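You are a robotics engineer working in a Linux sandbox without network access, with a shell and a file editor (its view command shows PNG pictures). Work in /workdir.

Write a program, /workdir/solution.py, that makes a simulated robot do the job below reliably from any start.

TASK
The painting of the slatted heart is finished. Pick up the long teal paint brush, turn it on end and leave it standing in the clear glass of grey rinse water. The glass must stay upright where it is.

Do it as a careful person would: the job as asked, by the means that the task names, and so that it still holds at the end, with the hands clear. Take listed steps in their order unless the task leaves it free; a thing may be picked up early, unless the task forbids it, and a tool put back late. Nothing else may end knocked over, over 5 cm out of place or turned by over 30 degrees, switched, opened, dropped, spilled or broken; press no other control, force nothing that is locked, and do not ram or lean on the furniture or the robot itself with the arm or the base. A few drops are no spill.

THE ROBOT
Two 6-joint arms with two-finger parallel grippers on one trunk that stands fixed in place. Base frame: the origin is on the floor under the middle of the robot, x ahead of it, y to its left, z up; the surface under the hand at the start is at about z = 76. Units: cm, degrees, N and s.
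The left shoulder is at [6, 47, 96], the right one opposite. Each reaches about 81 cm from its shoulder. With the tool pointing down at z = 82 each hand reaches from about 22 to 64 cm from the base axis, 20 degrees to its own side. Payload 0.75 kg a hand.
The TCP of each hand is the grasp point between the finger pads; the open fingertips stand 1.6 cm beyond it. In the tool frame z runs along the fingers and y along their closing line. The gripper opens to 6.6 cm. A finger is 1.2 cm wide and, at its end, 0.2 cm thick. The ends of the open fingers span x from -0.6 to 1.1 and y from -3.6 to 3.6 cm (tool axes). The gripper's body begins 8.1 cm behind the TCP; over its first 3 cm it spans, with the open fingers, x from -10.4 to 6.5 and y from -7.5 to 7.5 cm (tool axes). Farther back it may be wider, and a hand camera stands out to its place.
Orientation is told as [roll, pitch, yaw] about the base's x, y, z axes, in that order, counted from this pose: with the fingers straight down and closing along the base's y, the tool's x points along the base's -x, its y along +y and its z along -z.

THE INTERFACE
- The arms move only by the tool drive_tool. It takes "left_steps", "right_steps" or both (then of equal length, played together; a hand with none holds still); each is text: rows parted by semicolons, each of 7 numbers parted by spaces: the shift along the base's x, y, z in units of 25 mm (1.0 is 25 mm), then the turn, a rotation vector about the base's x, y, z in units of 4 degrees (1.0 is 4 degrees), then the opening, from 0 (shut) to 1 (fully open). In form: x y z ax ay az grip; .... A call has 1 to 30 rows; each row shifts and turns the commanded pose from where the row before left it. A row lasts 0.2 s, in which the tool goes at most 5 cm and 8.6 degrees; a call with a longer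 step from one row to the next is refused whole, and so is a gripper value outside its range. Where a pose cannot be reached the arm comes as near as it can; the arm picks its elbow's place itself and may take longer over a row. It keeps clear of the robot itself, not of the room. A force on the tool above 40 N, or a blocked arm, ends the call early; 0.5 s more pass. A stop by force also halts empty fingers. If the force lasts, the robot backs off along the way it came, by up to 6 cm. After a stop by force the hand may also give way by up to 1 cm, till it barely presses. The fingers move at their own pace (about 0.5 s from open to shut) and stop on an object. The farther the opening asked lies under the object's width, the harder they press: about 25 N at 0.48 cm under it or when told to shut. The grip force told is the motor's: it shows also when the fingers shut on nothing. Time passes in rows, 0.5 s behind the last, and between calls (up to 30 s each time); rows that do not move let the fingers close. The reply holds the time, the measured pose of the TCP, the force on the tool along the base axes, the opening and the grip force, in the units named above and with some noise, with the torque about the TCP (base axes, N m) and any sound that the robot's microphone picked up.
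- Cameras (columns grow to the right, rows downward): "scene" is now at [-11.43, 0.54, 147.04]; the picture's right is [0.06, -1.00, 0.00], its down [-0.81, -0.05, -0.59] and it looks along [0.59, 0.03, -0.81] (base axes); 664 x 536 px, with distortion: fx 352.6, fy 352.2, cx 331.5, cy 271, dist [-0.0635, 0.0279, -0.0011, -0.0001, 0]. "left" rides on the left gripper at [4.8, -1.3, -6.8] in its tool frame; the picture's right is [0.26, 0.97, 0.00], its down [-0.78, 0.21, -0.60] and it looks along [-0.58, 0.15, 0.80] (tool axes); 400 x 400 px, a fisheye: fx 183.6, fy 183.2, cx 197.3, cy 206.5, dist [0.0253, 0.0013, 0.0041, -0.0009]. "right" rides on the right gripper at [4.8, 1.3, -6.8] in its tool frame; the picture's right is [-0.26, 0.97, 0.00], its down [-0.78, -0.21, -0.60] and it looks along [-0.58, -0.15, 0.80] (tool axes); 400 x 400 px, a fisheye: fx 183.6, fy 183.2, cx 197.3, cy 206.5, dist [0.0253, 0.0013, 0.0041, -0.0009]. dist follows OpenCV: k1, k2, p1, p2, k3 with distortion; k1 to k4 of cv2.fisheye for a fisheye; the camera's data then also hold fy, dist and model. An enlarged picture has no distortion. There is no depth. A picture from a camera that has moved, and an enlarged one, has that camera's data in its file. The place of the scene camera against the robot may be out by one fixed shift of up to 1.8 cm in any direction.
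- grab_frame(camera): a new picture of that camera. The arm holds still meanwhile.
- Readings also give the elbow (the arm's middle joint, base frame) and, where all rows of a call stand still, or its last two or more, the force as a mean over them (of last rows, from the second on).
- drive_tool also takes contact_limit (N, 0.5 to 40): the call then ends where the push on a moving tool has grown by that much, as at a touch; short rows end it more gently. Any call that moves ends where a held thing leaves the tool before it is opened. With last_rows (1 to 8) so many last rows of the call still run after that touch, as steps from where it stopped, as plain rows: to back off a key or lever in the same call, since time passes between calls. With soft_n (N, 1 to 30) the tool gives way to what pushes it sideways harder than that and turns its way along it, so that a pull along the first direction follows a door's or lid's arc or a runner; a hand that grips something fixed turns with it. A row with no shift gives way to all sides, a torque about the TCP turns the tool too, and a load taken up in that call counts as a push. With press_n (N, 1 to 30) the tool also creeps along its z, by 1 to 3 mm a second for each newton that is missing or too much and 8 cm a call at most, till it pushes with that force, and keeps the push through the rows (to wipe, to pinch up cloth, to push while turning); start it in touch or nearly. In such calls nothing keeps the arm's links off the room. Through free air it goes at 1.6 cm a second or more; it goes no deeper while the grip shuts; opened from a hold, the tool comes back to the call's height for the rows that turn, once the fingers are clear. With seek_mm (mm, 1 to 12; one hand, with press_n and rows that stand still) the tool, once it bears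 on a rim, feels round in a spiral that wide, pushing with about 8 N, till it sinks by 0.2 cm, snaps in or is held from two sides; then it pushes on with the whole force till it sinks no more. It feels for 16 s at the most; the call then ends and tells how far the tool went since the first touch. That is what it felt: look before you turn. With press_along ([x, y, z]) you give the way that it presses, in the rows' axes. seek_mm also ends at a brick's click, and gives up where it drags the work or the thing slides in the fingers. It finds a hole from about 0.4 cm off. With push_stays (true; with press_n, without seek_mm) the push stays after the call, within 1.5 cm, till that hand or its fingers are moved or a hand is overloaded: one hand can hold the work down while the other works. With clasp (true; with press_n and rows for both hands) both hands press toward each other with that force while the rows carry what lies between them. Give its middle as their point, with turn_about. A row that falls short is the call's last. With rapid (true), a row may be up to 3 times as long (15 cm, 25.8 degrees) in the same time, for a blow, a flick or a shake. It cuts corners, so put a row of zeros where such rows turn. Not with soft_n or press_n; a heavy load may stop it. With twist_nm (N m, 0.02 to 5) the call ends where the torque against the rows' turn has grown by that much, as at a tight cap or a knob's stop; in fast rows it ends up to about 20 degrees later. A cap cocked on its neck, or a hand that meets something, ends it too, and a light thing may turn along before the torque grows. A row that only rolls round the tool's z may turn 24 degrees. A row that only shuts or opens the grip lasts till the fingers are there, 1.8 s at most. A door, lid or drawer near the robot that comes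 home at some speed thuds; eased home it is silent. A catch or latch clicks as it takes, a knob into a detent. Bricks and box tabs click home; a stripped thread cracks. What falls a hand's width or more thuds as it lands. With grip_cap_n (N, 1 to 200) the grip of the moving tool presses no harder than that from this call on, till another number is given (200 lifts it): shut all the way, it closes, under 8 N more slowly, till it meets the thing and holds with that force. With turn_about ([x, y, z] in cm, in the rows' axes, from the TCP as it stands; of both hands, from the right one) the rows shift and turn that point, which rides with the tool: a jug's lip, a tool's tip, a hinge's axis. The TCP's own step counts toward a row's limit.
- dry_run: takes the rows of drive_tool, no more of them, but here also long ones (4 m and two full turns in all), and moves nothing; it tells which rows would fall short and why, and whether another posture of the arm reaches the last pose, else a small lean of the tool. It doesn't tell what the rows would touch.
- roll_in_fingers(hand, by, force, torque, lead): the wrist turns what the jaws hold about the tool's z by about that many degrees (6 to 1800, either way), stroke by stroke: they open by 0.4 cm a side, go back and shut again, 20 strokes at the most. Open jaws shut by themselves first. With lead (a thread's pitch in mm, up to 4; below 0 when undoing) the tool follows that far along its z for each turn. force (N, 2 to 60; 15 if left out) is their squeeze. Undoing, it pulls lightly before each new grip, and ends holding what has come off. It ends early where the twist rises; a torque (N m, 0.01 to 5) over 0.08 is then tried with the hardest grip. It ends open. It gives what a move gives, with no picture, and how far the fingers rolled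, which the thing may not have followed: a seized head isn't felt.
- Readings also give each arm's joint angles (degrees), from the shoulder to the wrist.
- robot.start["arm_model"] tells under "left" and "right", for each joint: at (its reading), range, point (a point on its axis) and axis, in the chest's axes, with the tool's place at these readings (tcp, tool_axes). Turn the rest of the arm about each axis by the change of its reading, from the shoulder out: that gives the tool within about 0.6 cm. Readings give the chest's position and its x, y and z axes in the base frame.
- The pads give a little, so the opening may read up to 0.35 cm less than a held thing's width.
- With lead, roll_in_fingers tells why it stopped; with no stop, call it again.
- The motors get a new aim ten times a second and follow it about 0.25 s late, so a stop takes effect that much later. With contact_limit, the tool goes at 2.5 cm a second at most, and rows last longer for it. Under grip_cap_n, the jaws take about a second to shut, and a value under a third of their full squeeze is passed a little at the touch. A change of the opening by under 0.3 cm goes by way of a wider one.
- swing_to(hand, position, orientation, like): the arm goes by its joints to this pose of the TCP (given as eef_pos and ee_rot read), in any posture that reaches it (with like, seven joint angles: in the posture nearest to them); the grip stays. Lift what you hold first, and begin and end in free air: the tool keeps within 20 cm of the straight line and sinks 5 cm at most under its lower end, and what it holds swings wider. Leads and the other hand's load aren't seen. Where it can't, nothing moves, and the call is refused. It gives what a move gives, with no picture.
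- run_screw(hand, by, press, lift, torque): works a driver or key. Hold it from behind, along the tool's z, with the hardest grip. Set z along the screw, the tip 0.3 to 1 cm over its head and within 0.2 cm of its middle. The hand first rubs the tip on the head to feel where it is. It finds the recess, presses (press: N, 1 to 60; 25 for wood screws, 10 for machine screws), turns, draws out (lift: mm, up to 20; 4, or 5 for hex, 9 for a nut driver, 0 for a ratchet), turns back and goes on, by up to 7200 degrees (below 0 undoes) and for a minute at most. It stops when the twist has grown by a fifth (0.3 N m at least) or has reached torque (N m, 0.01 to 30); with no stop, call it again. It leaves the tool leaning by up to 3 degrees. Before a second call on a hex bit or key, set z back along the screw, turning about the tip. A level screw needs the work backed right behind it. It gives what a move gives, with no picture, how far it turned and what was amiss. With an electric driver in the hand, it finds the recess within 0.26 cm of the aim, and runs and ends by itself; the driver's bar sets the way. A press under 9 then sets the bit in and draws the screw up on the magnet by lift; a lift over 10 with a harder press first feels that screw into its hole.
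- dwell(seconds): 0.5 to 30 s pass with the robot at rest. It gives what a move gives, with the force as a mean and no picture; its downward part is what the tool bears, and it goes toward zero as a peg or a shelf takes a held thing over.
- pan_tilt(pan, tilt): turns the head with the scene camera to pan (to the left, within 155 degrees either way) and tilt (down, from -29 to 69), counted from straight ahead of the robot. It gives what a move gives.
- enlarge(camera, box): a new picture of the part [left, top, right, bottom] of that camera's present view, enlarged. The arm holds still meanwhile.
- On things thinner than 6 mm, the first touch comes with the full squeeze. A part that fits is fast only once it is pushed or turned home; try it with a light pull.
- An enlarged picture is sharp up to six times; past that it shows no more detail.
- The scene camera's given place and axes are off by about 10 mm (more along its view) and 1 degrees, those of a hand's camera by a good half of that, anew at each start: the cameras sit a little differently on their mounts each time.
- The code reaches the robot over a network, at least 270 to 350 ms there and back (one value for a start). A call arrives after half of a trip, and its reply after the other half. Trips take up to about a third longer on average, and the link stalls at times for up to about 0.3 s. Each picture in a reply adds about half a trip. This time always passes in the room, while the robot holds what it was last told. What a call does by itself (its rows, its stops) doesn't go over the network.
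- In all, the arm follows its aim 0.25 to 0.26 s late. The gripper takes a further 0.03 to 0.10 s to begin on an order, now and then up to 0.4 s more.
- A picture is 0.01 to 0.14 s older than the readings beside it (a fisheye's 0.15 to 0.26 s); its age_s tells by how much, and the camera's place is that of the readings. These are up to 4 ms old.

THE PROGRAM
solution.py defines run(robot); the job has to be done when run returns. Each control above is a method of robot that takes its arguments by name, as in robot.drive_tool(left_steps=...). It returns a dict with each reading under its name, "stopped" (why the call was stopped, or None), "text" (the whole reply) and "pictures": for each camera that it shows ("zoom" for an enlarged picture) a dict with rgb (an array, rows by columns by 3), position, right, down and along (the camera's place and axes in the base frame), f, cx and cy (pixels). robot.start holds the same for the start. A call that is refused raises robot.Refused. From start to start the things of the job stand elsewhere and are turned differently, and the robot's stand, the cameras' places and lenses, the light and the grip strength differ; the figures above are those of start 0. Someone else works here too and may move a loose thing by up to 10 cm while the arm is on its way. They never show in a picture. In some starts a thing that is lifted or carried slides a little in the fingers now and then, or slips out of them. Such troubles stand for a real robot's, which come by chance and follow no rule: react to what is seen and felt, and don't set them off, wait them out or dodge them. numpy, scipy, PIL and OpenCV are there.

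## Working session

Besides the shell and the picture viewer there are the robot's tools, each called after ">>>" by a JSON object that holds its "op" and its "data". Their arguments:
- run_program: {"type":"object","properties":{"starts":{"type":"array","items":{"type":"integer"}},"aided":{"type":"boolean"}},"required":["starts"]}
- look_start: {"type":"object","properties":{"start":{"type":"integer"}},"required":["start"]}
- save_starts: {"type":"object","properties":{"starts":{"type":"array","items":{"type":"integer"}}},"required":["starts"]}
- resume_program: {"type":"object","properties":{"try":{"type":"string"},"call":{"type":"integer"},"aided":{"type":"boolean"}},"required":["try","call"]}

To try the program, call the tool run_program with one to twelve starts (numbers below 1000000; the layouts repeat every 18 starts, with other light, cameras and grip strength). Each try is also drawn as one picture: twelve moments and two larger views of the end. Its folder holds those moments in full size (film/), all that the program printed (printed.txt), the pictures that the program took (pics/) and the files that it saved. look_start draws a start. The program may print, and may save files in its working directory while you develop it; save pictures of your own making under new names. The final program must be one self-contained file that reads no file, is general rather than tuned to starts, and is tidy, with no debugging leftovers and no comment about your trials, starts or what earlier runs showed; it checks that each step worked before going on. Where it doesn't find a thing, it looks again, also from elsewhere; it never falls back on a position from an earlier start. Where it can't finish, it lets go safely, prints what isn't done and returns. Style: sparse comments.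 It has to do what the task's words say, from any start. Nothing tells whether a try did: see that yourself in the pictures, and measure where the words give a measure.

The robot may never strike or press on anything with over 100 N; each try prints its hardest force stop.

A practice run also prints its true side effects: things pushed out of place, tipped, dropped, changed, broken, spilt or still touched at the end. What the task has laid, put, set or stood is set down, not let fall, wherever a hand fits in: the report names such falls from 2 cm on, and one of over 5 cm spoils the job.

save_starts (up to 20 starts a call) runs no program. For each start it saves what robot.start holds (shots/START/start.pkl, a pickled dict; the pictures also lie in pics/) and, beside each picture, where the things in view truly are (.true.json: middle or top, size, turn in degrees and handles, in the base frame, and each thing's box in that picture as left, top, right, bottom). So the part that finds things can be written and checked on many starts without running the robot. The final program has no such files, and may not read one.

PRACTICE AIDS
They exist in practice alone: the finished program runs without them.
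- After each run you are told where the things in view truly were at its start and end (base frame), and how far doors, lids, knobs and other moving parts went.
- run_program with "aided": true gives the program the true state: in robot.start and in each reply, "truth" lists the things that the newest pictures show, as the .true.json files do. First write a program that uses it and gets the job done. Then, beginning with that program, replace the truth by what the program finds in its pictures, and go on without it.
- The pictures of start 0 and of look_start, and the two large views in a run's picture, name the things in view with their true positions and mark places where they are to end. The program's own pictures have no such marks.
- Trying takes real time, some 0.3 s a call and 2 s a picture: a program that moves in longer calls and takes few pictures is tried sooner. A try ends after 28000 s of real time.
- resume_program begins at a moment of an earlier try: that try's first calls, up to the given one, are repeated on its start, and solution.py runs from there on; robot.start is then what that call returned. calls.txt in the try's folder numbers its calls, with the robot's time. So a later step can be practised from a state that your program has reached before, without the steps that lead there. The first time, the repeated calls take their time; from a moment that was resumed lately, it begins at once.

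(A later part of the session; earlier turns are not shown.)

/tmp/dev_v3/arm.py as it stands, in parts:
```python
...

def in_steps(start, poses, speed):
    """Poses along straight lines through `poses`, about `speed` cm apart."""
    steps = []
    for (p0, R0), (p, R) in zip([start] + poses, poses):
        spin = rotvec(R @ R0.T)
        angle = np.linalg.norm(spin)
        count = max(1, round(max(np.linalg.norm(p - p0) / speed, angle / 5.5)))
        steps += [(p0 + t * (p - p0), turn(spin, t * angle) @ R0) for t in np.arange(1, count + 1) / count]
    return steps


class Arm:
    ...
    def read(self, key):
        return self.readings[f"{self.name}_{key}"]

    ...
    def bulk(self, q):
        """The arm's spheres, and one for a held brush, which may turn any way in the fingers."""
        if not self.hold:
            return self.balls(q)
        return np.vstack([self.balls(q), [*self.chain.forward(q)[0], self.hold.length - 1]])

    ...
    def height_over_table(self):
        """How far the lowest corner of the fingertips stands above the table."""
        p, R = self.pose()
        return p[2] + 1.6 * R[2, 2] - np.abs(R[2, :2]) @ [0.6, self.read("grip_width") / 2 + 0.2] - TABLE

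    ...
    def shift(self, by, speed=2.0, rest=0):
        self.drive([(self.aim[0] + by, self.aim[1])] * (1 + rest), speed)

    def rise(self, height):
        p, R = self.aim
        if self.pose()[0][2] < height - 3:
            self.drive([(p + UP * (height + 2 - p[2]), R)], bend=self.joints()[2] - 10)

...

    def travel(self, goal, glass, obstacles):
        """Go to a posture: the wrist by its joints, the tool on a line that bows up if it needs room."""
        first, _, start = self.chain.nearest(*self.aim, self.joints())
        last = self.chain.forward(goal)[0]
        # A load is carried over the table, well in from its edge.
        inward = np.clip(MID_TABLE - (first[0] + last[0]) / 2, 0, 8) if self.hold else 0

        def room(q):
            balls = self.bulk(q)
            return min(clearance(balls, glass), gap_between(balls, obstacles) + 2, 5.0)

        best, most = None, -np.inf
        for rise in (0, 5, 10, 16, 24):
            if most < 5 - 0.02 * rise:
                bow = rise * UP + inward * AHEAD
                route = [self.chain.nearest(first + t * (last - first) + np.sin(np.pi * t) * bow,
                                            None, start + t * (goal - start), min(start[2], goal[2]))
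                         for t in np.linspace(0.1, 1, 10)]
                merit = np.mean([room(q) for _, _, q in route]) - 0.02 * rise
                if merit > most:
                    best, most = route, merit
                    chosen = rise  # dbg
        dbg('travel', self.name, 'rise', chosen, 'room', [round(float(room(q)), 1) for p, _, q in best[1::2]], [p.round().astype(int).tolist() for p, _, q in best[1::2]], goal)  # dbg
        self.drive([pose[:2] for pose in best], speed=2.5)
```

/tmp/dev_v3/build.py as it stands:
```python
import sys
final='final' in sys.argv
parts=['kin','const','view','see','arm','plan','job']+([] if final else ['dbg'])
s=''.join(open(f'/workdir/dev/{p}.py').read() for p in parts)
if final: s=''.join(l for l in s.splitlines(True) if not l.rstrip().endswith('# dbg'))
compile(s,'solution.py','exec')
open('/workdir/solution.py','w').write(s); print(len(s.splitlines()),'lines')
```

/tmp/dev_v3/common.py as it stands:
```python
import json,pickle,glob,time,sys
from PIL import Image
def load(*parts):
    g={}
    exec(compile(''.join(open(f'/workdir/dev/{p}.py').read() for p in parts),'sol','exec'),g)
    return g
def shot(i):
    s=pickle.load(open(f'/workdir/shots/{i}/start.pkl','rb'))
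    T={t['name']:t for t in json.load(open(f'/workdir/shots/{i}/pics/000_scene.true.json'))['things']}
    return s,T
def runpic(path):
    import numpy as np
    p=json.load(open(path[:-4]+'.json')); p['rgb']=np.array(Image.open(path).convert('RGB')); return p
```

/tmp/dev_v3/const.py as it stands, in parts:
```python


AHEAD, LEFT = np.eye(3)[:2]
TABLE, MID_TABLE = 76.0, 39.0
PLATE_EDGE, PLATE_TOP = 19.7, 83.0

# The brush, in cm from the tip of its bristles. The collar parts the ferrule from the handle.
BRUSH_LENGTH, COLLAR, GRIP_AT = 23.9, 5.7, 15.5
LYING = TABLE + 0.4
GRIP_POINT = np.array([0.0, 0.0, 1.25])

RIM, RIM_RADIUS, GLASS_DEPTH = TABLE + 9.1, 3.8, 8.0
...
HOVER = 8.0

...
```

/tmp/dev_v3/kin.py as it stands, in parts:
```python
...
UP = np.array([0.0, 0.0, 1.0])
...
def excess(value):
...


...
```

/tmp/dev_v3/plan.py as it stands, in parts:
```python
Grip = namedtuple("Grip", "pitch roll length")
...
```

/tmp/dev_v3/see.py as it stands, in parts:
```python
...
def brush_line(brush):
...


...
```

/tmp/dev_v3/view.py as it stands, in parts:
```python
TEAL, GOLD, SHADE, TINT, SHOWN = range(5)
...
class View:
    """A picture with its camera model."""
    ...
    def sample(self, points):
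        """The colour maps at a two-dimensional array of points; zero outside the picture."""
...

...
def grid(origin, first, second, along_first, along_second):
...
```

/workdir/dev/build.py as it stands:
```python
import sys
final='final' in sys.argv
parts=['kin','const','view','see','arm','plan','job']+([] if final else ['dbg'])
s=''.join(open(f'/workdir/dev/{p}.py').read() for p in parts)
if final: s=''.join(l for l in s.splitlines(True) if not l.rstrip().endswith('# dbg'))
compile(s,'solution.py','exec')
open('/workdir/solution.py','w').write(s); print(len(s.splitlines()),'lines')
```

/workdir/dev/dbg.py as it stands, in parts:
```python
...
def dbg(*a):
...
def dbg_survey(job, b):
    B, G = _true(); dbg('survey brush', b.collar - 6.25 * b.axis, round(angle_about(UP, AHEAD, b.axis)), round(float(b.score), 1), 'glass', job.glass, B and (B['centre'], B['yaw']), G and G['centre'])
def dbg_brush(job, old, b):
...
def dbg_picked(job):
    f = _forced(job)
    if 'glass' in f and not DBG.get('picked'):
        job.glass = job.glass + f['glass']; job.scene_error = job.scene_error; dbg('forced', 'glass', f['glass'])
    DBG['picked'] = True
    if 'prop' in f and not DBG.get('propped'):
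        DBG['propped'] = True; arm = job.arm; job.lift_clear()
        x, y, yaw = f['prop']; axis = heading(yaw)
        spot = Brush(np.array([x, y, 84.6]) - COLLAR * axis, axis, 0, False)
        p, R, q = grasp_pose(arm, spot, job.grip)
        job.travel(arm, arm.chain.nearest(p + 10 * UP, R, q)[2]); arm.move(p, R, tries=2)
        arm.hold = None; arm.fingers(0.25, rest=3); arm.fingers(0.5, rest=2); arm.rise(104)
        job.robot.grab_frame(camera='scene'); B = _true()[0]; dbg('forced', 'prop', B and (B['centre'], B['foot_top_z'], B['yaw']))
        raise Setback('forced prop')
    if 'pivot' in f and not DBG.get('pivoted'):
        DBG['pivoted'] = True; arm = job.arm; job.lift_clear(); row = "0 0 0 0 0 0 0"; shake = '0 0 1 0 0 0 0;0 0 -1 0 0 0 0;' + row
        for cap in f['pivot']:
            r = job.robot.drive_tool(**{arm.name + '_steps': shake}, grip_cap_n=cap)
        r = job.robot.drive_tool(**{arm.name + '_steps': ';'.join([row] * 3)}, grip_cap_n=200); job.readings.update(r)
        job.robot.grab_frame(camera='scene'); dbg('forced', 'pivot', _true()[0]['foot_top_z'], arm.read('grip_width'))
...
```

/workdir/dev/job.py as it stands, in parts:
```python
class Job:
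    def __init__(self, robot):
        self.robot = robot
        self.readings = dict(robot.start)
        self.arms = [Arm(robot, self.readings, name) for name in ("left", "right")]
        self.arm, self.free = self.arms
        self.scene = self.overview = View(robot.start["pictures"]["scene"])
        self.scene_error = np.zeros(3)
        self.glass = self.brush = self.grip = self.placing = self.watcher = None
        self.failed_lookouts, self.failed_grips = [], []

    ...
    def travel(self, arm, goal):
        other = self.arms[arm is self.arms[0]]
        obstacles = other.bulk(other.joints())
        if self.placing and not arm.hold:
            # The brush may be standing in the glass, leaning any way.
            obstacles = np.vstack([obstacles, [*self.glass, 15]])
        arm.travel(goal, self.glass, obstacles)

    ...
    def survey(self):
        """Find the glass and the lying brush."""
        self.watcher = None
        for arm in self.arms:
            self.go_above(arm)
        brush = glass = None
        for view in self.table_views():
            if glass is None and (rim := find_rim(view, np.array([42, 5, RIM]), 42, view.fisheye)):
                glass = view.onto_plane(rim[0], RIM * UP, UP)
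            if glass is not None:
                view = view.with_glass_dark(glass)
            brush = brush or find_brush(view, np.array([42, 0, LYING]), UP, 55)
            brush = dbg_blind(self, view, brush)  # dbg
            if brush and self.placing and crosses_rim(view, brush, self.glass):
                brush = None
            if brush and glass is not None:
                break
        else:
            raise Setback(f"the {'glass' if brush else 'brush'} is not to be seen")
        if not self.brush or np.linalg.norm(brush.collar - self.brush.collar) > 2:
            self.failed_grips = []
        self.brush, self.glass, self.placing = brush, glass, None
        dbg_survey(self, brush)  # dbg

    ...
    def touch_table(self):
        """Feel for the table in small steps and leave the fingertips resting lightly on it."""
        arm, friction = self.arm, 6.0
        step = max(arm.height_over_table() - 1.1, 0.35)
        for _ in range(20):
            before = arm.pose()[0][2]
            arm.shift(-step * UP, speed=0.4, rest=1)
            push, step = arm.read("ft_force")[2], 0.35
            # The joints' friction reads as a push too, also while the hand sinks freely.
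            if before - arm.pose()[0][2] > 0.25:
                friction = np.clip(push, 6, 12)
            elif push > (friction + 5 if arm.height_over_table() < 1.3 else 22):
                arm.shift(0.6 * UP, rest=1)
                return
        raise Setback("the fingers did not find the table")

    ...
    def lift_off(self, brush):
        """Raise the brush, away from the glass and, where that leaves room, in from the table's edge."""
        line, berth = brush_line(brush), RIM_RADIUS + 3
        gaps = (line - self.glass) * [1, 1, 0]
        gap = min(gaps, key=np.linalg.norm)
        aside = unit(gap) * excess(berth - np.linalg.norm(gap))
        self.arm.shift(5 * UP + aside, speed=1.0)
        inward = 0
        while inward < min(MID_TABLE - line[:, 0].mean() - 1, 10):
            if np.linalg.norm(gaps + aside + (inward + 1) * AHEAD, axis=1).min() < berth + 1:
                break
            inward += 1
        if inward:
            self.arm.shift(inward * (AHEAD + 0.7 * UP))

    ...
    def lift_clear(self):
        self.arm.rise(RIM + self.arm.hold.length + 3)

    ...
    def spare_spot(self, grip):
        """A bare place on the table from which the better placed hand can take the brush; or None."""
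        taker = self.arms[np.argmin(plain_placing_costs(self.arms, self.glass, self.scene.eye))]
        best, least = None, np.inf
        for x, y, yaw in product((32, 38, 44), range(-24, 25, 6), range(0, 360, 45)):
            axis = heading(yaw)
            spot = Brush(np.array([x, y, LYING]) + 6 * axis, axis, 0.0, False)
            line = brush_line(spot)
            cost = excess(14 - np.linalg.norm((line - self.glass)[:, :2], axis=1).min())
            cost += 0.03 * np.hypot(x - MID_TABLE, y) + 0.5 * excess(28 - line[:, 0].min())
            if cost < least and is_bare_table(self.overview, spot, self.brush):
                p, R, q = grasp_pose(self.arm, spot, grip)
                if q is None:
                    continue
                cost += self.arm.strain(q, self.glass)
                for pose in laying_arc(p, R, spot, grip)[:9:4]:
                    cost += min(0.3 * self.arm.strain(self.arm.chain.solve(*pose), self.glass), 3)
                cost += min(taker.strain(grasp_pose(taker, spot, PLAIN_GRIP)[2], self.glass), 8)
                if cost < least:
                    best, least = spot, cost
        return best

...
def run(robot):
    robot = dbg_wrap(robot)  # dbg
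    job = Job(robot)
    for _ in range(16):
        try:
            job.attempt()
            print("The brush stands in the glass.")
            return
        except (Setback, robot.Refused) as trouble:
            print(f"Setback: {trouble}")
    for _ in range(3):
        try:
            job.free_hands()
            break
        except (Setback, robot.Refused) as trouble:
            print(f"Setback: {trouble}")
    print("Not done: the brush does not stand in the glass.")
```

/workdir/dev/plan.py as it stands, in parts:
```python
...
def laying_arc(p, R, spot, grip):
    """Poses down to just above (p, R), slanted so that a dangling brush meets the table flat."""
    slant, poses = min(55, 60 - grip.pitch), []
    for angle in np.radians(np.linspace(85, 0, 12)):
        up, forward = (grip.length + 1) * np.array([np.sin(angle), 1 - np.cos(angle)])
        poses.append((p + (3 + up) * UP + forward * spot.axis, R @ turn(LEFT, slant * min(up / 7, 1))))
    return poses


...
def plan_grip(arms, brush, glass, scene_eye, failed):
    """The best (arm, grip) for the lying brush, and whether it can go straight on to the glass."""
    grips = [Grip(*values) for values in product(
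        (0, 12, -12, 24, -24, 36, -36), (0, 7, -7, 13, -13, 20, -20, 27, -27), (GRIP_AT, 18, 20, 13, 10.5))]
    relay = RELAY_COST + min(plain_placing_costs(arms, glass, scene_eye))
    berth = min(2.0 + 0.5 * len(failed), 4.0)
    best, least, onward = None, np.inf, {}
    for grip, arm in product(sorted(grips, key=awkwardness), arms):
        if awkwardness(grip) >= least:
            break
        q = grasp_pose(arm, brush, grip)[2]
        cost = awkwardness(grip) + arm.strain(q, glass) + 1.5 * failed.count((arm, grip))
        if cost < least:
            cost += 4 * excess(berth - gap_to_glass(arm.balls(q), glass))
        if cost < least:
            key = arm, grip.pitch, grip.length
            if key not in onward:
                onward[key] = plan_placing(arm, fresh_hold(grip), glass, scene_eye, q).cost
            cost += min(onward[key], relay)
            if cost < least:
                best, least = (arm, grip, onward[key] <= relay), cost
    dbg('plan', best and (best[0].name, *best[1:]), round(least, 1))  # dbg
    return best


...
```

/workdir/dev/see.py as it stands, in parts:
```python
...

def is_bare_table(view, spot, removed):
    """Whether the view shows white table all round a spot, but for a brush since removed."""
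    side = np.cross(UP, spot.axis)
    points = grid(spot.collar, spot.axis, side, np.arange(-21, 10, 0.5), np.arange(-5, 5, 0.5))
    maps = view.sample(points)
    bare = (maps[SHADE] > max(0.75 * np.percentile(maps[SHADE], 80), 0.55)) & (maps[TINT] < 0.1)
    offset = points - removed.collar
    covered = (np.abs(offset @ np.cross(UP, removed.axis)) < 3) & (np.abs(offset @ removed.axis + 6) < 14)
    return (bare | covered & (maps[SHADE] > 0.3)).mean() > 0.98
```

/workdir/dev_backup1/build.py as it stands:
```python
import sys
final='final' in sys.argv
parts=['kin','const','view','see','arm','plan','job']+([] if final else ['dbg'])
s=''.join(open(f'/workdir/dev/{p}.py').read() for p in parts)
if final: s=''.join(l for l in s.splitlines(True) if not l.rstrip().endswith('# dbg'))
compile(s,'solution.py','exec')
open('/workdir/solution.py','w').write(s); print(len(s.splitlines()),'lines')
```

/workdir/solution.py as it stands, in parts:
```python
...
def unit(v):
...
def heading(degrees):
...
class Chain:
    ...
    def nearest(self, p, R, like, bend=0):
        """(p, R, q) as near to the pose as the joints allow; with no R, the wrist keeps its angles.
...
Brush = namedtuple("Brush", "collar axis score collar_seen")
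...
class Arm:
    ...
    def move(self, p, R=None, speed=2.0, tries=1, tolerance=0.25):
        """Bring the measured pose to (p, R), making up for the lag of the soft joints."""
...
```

```bash
cd /workdir && python3 - <<'E'
def sub(p, pairs):
    s=open(p).read()
    for a,b in pairs:
        assert s.count(a)==1,(p,a,s.count(a))
        s=s.replace(a,b)
    open(p,'w').write(s)
sub('dev/const.py',[("TABLE, MID_TABLE = 76.0, 39.0\n","TABLE = 76.0\n")])
sub('dev/see.py',[("def is_bare_table(view, spot, removed):",'''def safe_depth(view):
    """The x at which a load is well in from both the table's edge and the robot's plate."""
    depths = np.arange(PLATE_EDGE + 3, 50, 0.5)
    maps = view.sample(grid(TABLE * UP, AHEAD, LEFT, depths, np.arange(-24, 25, 2.0)))
    white = ((maps[SHADE] > 0.5) & (maps[TINT] < 0.1)).mean(1) > 0.5
    return depths[np.argmax(white)] + 16


def is_bare_table(view, spot, removed):''')])
sub('dev/arm.py',[
("def travel(self, goal, glass, obstacles):","def travel(self, goal, glass, obstacles, depth):"),
("np.clip(MID_TABLE - (first[0]","np.clip(depth - (first[0]"),
("self.hold.length - 1]])","longer_end(self.hold) - 1]])"),
("def in_steps(start, poses, speed):",'''def longer_end(hold):
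    return max(hold.length, BRUSH_LENGTH - hold.length)


def in_steps(start, poses, speed):''')])
sub('dev/plan.py',[
("""    slant, poses = min(55, 60 - grip.pitch), []
""","""    slant, poses = min(55, 60 - grip.pitch) if grip.length > BRUSH_LENGTH / 2 else 0, []
"""),
("""    grips = [Grip(*values) for values in product(
        (0, 12, -12, 24, -24, 36, -36), (0, 7, -7, 13, -13, 20, -20, 27, -27), (GRIP_AT, 18, 20, 13, 10.5))]
""","""    lengths = GRIP_AT, 18, 20, 13, 10.5
    if brush_line(brush)[-1, 0] < PLATE_EDGE + min(len(failed), 3):
        # The handle may be propped on the robot's plate; the collar is low down even then.
        lengths = [COLLAR + 1]
    grips = [Grip(*values) for values in product(
        (0, 12, -12, 24, -24, 36, -36), (0, 7, -7, 13, -13, 20, -20, 27, -27), lengths)]
""")])
sub('dev/job.py',[
("self.glass = self.brush = self.grip = self.placing = self.watcher = None","self.glass = self.brush = self.depth = self.grip = self.placing = self.watcher = None"),
("arm.travel(goal, self.glass, obstacles)","arm.travel(goal, self.glass, obstacles, self.depth)"),
("        self.brush, self.glass, self.placing = brush, glass, None\n","        self.brush, self.glass, self.depth, self.placing = brush, glass, safe_depth(self.overview), None\n"),
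("""        \"\"\"Feel for the table in small steps and leave the fingertips resting lightly on it.\"\"\"""",
 """        \"\"\"Feel for the table in small steps; end resting lightly on it, or level with it past its edge.\"\"\""""),
("""            # The joints' friction reads as a push too""","""            if arm.height_over_table() < -0.6:
                dbg('no touch', arm.height_over_table())  # dbg
                return arm.shift(0.6 * UP, rest=1)
            # The joints' friction reads as a push too"""),
("""                arm.shift(0.6 * UP, rest=1)
                return
""","""                dbg('touch', round(arm.height_over_table(), 2))  # dbg
                return arm.shift(0.6 * UP, rest=1)
"""),
("min(MID_TABLE - line[:, 0].mean() - 1, 10)","min(self.depth - line[:, 0].mean() - 1, 12)"),
("self.arm.rise(RIM + self.arm.hold.length + 3)","self.arm.rise(RIM + longer_end(self.arm.hold) + 3)"),
("for x, y, yaw in product((32, 38, 44), range(-24, 25, 6), range(0, 360, 45)):","for x, y, yaw in product(self.depth + np.array([-7, -1, 5]), range(-24, 25, 6), range(0, 360, 45)):"),
("0.03 * np.hypot(x - MID_TABLE, y) + 0.5 * excess(28 - line[:, 0].min())","0.03 * np.hypot(x - self.depth, y) + 0.5 * excess(self.depth - 11 - line[:, 0].min())"),
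])
sub('dev/dbg.py',[("'glass', job.glass, B and","'glass', job.glass, 'depth', job.depth, B and")])
E
grep -n "MID_TABLE" dev/*.py; cat > /tmp/edge2.py <<'E'
import sys; sys.path.insert(0,'/workdir/dev')
from common import *
import numpy as np,re,collections
g=load('kin','const','view','see'); globals().update(g)
D=collections.defaultdict(list)
for d in sorted(glob.glob('/workdir/runs/0[2-4]*_start*')):
    n=int(re.search(r'start(\d+)',d).group(1))
    f=sorted(glob.glob(d+'/pics/*_scene.png'))
    if len(f)>1 and d[14:17]!='046': D[n%18].append(round(float(safe_depth(View(runpic(f[1])))),1))
for k in sorted(D): print(k,sorted(D[k]))
E
python3 /tmp/edge2.py
```

```text
0 [44.7, 44.7, 44.7, 45.2, 45.7, 45.7, 46.2, 47.2, 47.2, 47.2, 47.7, 48.2]
1 [43.7, 45.2, 45.2, 45.2, 45.2, 46.7, 46.7, 46.7, 46.7, 48.2]
2 [43.7, 46.2, 46.7, 47.2, 47.7, 47.7, 47.7, 47.7, 47.7, 47.7, 47.7, 48.2, 49.7]
3 [38.7, 38.7, 38.7, 38.7, 38.7, 38.7, 38.7, 38.7]
4 [38.7, 38.7, 38.7, 38.7, 38.7, 38.7, 38.7, 38.7, 39.2]
5 [40.2, 40.7, 40.7, 41.2, 41.2, 41.2, 42.2, 42.2, 42.2, 42.2]
6 [40.7, 40.7, 40.7, 40.7, 40.7, 41.2, 42.2, 43.2, 43.7]
7 [38.7, 40.2, 40.2, 40.7, 41.2, 43.2, 44.2, 44.2, 44.2, 44.2]
8 [39.2, 39.7, 39.7, 40.2, 40.7, 41.7, 42.2, 43.2]
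9 [38.7, 40.7, 40.7, 40.7, 40.7, 40.7, 41.2, 41.2, 41.7, 42.2, 42.7, 43.2]
10 [39.7, 40.7, 42.2, 42.2, 43.2, 43.2, 43.7, 43.7]
11 [38.7, 38.7, 38.7, 38.7, 38.7, 38.7]
12 [38.7, 38.7, 38.7, 38.7]
13 [39.2, 39.7, 40.2, 40.2, 41.2, 42.2]
14 [44.2, 44.2, 44.7, 44.7, 45.2, 45.2, 45.2, 45.2, 45.2, 45.2, 46.2, 46.2, 46.2, 46.2, 46.7, 46.7, 46.7, 46.7, 46.7, 46.7, 46.7, 46.7, 46.7, 46.7, 47.2, 47.7]
15 [39.7, 40.7, 40.7, 42.2, 42.2, 42.2, 42.7]
16 [38.7, 38.7, 38.7, 38.7, 38.7, 38.7]
17 [38.7, 38.7, 38.7, 38.7, 38.7, 38.7, 38.7, 38.7, 39.2, 39.2]
```

```bash
cd /workdir && python3 - <<'E'
import re
p='dev/dbg.py'; s=open(p).read()
s=s.replace("""axis = heading(yaw)
        spot = Brush(np.array([x, y, 84.6]) - COLLAR * axis, axis, 0, False)""","""axis = unit(heading(yaw) * (x - 18) / np.cos(np.radians(yaw)) - 7 * UP)
        spot = Brush(np.array([x, y, 77.3]) - COLLAR * axis, axis, 0, False)""")
s=s.replace("job.travel(arm, arm.chain.nearest(p + 10 * UP, R, q)[2]); arm.move(p, R, tries=2)","job.travel(arm, arm.chain.nearest(p + 10 * UP, R, q)[2]); arm.move(p, R, tries=3)")
s=re.sub(r"FORCE = \{.*?\}\}\n","""FORCE = {(52.0, 31.6): {'prop': (34, 8, -35)}, (40.0, 12.7): {'prop': (39, -14, 0)}, (37.8, 8.9): {'prop': (32, -10, 40)},
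         (37.3, 8.2): {'prop': (35, -18, -20)}, (40.7, 10.3): {'prop': (30, -18, -50)}, (35.5, 29.5): {'prop': (35, -5, 25)}}
""",s,flags=re.S)
open(p,'w').write(s)
E
grep -n "FORCE =" -A2 dev/dbg.py; python3 dev/build.py && sed -i 's/for _ in range(16):/for _ in range(7):/' solution.py
```

```text
51:FORCE = {(52.0, 31.6): {'prop': (34, 8, -35)}, (40.0, 12.7): {'prop': (39, -14, 0)}, (37.8, 8.9): {'prop': (32, -10, 40)},
52-         (37.3, 8.2): {'prop': (35, -18, -20)}, (40.7, 10.3): {'prop': (30, -18, -50)}, (35.5, 29.5): {'prop': (35, -5, 25)}}
53-def _forced(job):
1342 lines
```

>>> {"op": "run_program", "data": {"starts": [9,2,13,5,11,17], "aided": true}}

```text
start 9: the program ran to its end; ended at 253 s after 128 calls; force stops 0; side effects: none; picture: runs/048_start9/film.png
truly, at the start (base frame, cm): teal flat brush middle [34.3, 9.3, 76.4], turned -29.0 degrees; rinse glass middle [52.0, 31.6, 80.6], turned 101.0 degrees; small wooden heart middle [57.9, 51.0, 76.3], turned -80.0 degrees; pine plaque middle [63.0, 37.0, 76.6], turned -90.0 degrees
truly, at the end (base frame, cm): teal flat brush middle [56.1, 32.5, 86.7], turned -168.0 degrees; rinse glass middle [52.0, 31.6, 80.6], turned 101.0 degrees; small wooden heart middle [57.9, 51.0, 76.3], turned -80.0 degrees; pine plaque middle [63.0, 37.0, 76.6], turned -90.0 degrees; wooden star middle [64.3, 57.6, 76.3], turned -70.0 degrees; wooden tag middle [71.0, 52.0, 76.3], turned -102.0 degrees; sanding block middle [75.0, 35.0, 77.4], turned -85.0 degrees; fine brush middle [64.9, 24.1, 76.4], turned -2.0 degrees; paint-clogged sandpaper middle [78.5, 58.5, 76.0]; wide brush middle [66.0, 19.6, 76.5], turned 2.0 degrees; slatted wooden heart middle [72.9, -11.8, 76.4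], turned 154.0 degrees
Setback: the brush is not where it was
[43 89s] forced prop ([24.5, 14.3, 80.3], [75.6, 85.0], -35.0)
Setback: forced prop
[48 102s] plan ('left', Grip(pitch=0, roll=0, length=6.7), np.False_) 9.3
Setback: the brush has to be laid down and gripped anew
The brush stands in the glass.

start 2: the program ran to its end; ended at 186 s after 106 calls; force stops 0; side effects: none; picture: runs/048_start2/film.png
truly, at the start (base frame, cm): teal flat brush middle [42.7, -15.9, 76.4], turned 4.0 degrees; rinse glass middle [40.0, 12.7, 80.6], turned 31.0 degrees
truly, at the end (base frame, cm): teal flat brush middle [44.5, 11.4, 87.3], turned 168.0 degrees; rinse glass middle [40.0, 12.7, 80.6], turned 31.0 degrees; small wooden heart middle [62.9, 46.0, 76.3], turned -80.0 degrees; pine plaque middle [68.0, 32.0, 76.6], turned -90.0 degrees
Setback: the brush slipped out of the fingers
Setback: right arm: stopped in row 2 (right hand): the held thing left the tool; the commanded pose is now the measured one
The brush stands in the glass.

start 13: the program ran to its end; ended at 216 s after 116 calls; force stops 0; side effects: none; picture: runs/048_start13/film.png
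truly, at the start (base frame, cm): teal flat brush middle [33.9, -21.0, 76.4], turned 36.0 degrees; rinse glass middle [37.8, 8.9, 80.6], turned -8.0 degrees; fine brush middle [64.9, 14.0, 76.4], turned -2.0 degrees; pine plaque middle [63.0, 27.0, 76.6], turned -90.0 degrees; wide brush middle [66.0, 9.6, 76.5], turned 2.0 degrees
truly, at the end (base frame, cm): teal flat brush middle [42.0, 9.2, 86.8], turned -171.0 degrees; rinse glass middle [37.8, 8.9, 80.6], turned -8.0 degrees; small wooden heart middle [57.9, 41.0, 76.3], turned -80.0 degrees; wide brush middle [66.0, 9.6, 76.5], turned 2.0 degrees; fine brush middle [64.9, 14.0, 76.4], turned -2.0 degrees; pine plaque middle [63.0, 27.0, 76.6], turned -90.0 degrees
[29 55s] forced prop ([24.0, -17.3, 80.2], [75.6, 84.9], 44.0)
Setback: forced prop
[34 68s] plan ('right', Grip(pitch=0, roll=0, length=6.7), np.False_) 9.3
Setback: the brush has to be laid down and gripped anew
The brush stands in the glass.

start 5: the program ran to its end; ended at 212 s after 118 calls; force stops 0; side effects: none; picture: runs/048_start5/film.png
truly, at the start (base frame, cm): teal flat brush middle [33.8, -11.1, 76.4], turned -26.0 degrees; rinse glass middle [37.3, 8.2, 80.6], turned -134.0 degrees
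truly, at the end (base frame, cm): teal flat brush middle [41.4, 9.4, 86.7], turned -167.0 degrees; rinse glass middle [37.3, 8.2, 80.6], turned -134.0 degrees; fine brush middle [64.9, 4.0, 76.4], turned -2.0 degrees; small wooden heart middle [57.9, 31.0, 76.3], turned -80.0 degrees; wide brush middle [66.0, -0.4, 76.5], turned 2.0 degrees; pine plaque middle [63.0, 17.0, 76.6], turned -90.0 degrees; wooden star middle [64.3, 37.6, 76.3], turned -70.0 degrees
[28 52s] forced prop ([24.3, -13.5, 80.6], [75.6, 85.6], -20.0)
Setback: forced prop
[32 62s] plan ('right', Grip(pitch=0, roll=0, length=6.7), np.False_) 8.6
Setback: the brush has to be laid down and gripped anew
The brush stands in the glass.

start 11: the program ran to its end; ended at 217 s after 125 calls; force stops 0; side effects: none; picture: runs/048_start11/film.png
truly, at the start (base frame, cm): teal flat brush middle [30.1, -17.4, 76.4], turned -84.0 degrees; rinse glass middle [40.7, 10.3, 80.6], turned 162.0 degrees; small wooden heart middle [52.9, 26.0, 76.3], turned -80.0 degrees; pine plaque middle [58.0, 12.0, 76.6], turned -90.0 degrees; fine brush middle [59.9, -0.9, 76.4], turned -2.0 degrees; wooden star middle [59.3, 32.6, 76.3], turned -70.0 degrees; wide brush middle [61.0, -5.4, 76.5], turned 2.0 degrees
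truly, at the end (base frame, cm): teal flat brush middle [45.3, 10.6, 87.3], turned -177.0 degrees; rinse glass middle [40.7, 10.3, 80.6], turned 162.0 degrees; small wooden heart middle [52.9, 26.0, 76.3], turned -80.0 degrees; fine brush middle [59.9, -0.9, 76.4], turned -2.0 degrees; wide brush middle [61.0, -5.4, 76.5], turned 2.0 degrees; pine plaque middle [58.0, 12.0, 76.6], turned -90.0 degrees; wooden star middle [59.3, 32.6, 76.3], turned -70.0 degrees; sanding block middle [70.0, 10.0, 77.4], turned -85.0 degrees; wooden tag middle [66.0, 27.0, 76.3], turned -102.0 degrees
[31 55s] forced prop ([22.0, -7.5, 80.5], [75.6, 85.5], -53.0)
Setback: forced prop
[35 64s] plan ('right', Grip(pitch=-12, roll=-13, length=6.7), np.False_) 11.6
Setback: the brush has to be laid down and gripped anew
The brush stands in the glass.

start 17: the program ran to its end; ended at 244 s after 121 calls; force stops 0; side effects: none; picture: runs/048_start17/film.png
truly, at the start (base frame, cm): teal flat brush middle [31.7, -13.2, 76.4], turned 70.0 degrees; rinse glass middle [35.5, 29.5, 80.6], turned 82.0 degrees
truly, at the end (base frame, cm): teal flat brush middle [39.6, 30.7, 86.8], turned -159.0 degrees; rinse glass middle [35.5, 29.5, 80.6], turned 82.0 degrees; fine brush middle [59.9, 19.0, 76.4], turned -2.0 degrees; small wooden heart middle [52.9, 46.0, 76.3], turned -80.0 degrees; wide brush middle [61.0, 14.6, 76.5], turned 2.0 degrees; pine plaque middle [58.0, 32.0, 76.6], turned -90.0 degrees; wooden star middle [59.3, 52.6, 76.3], turned -70.0 degrees; wooden tag middle [66.0, 47.0, 76.3], turned -102.0 degrees
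[4 8s] plan ('right', Grip(pitch=0, roll=0, length=15.5), np.False_) 5.7
[29 67s] forced prop ([24.0, -9.1, 80.6], [75.6, 85.6], 26.0)
Setback: forced prop
[34 80s] plan ('right', Grip(pitch=0, roll=0, length=6.7), np.False_) 8.6
Setback: the brush has to be laid down and gripped anew
The brush stands in the glass.
```

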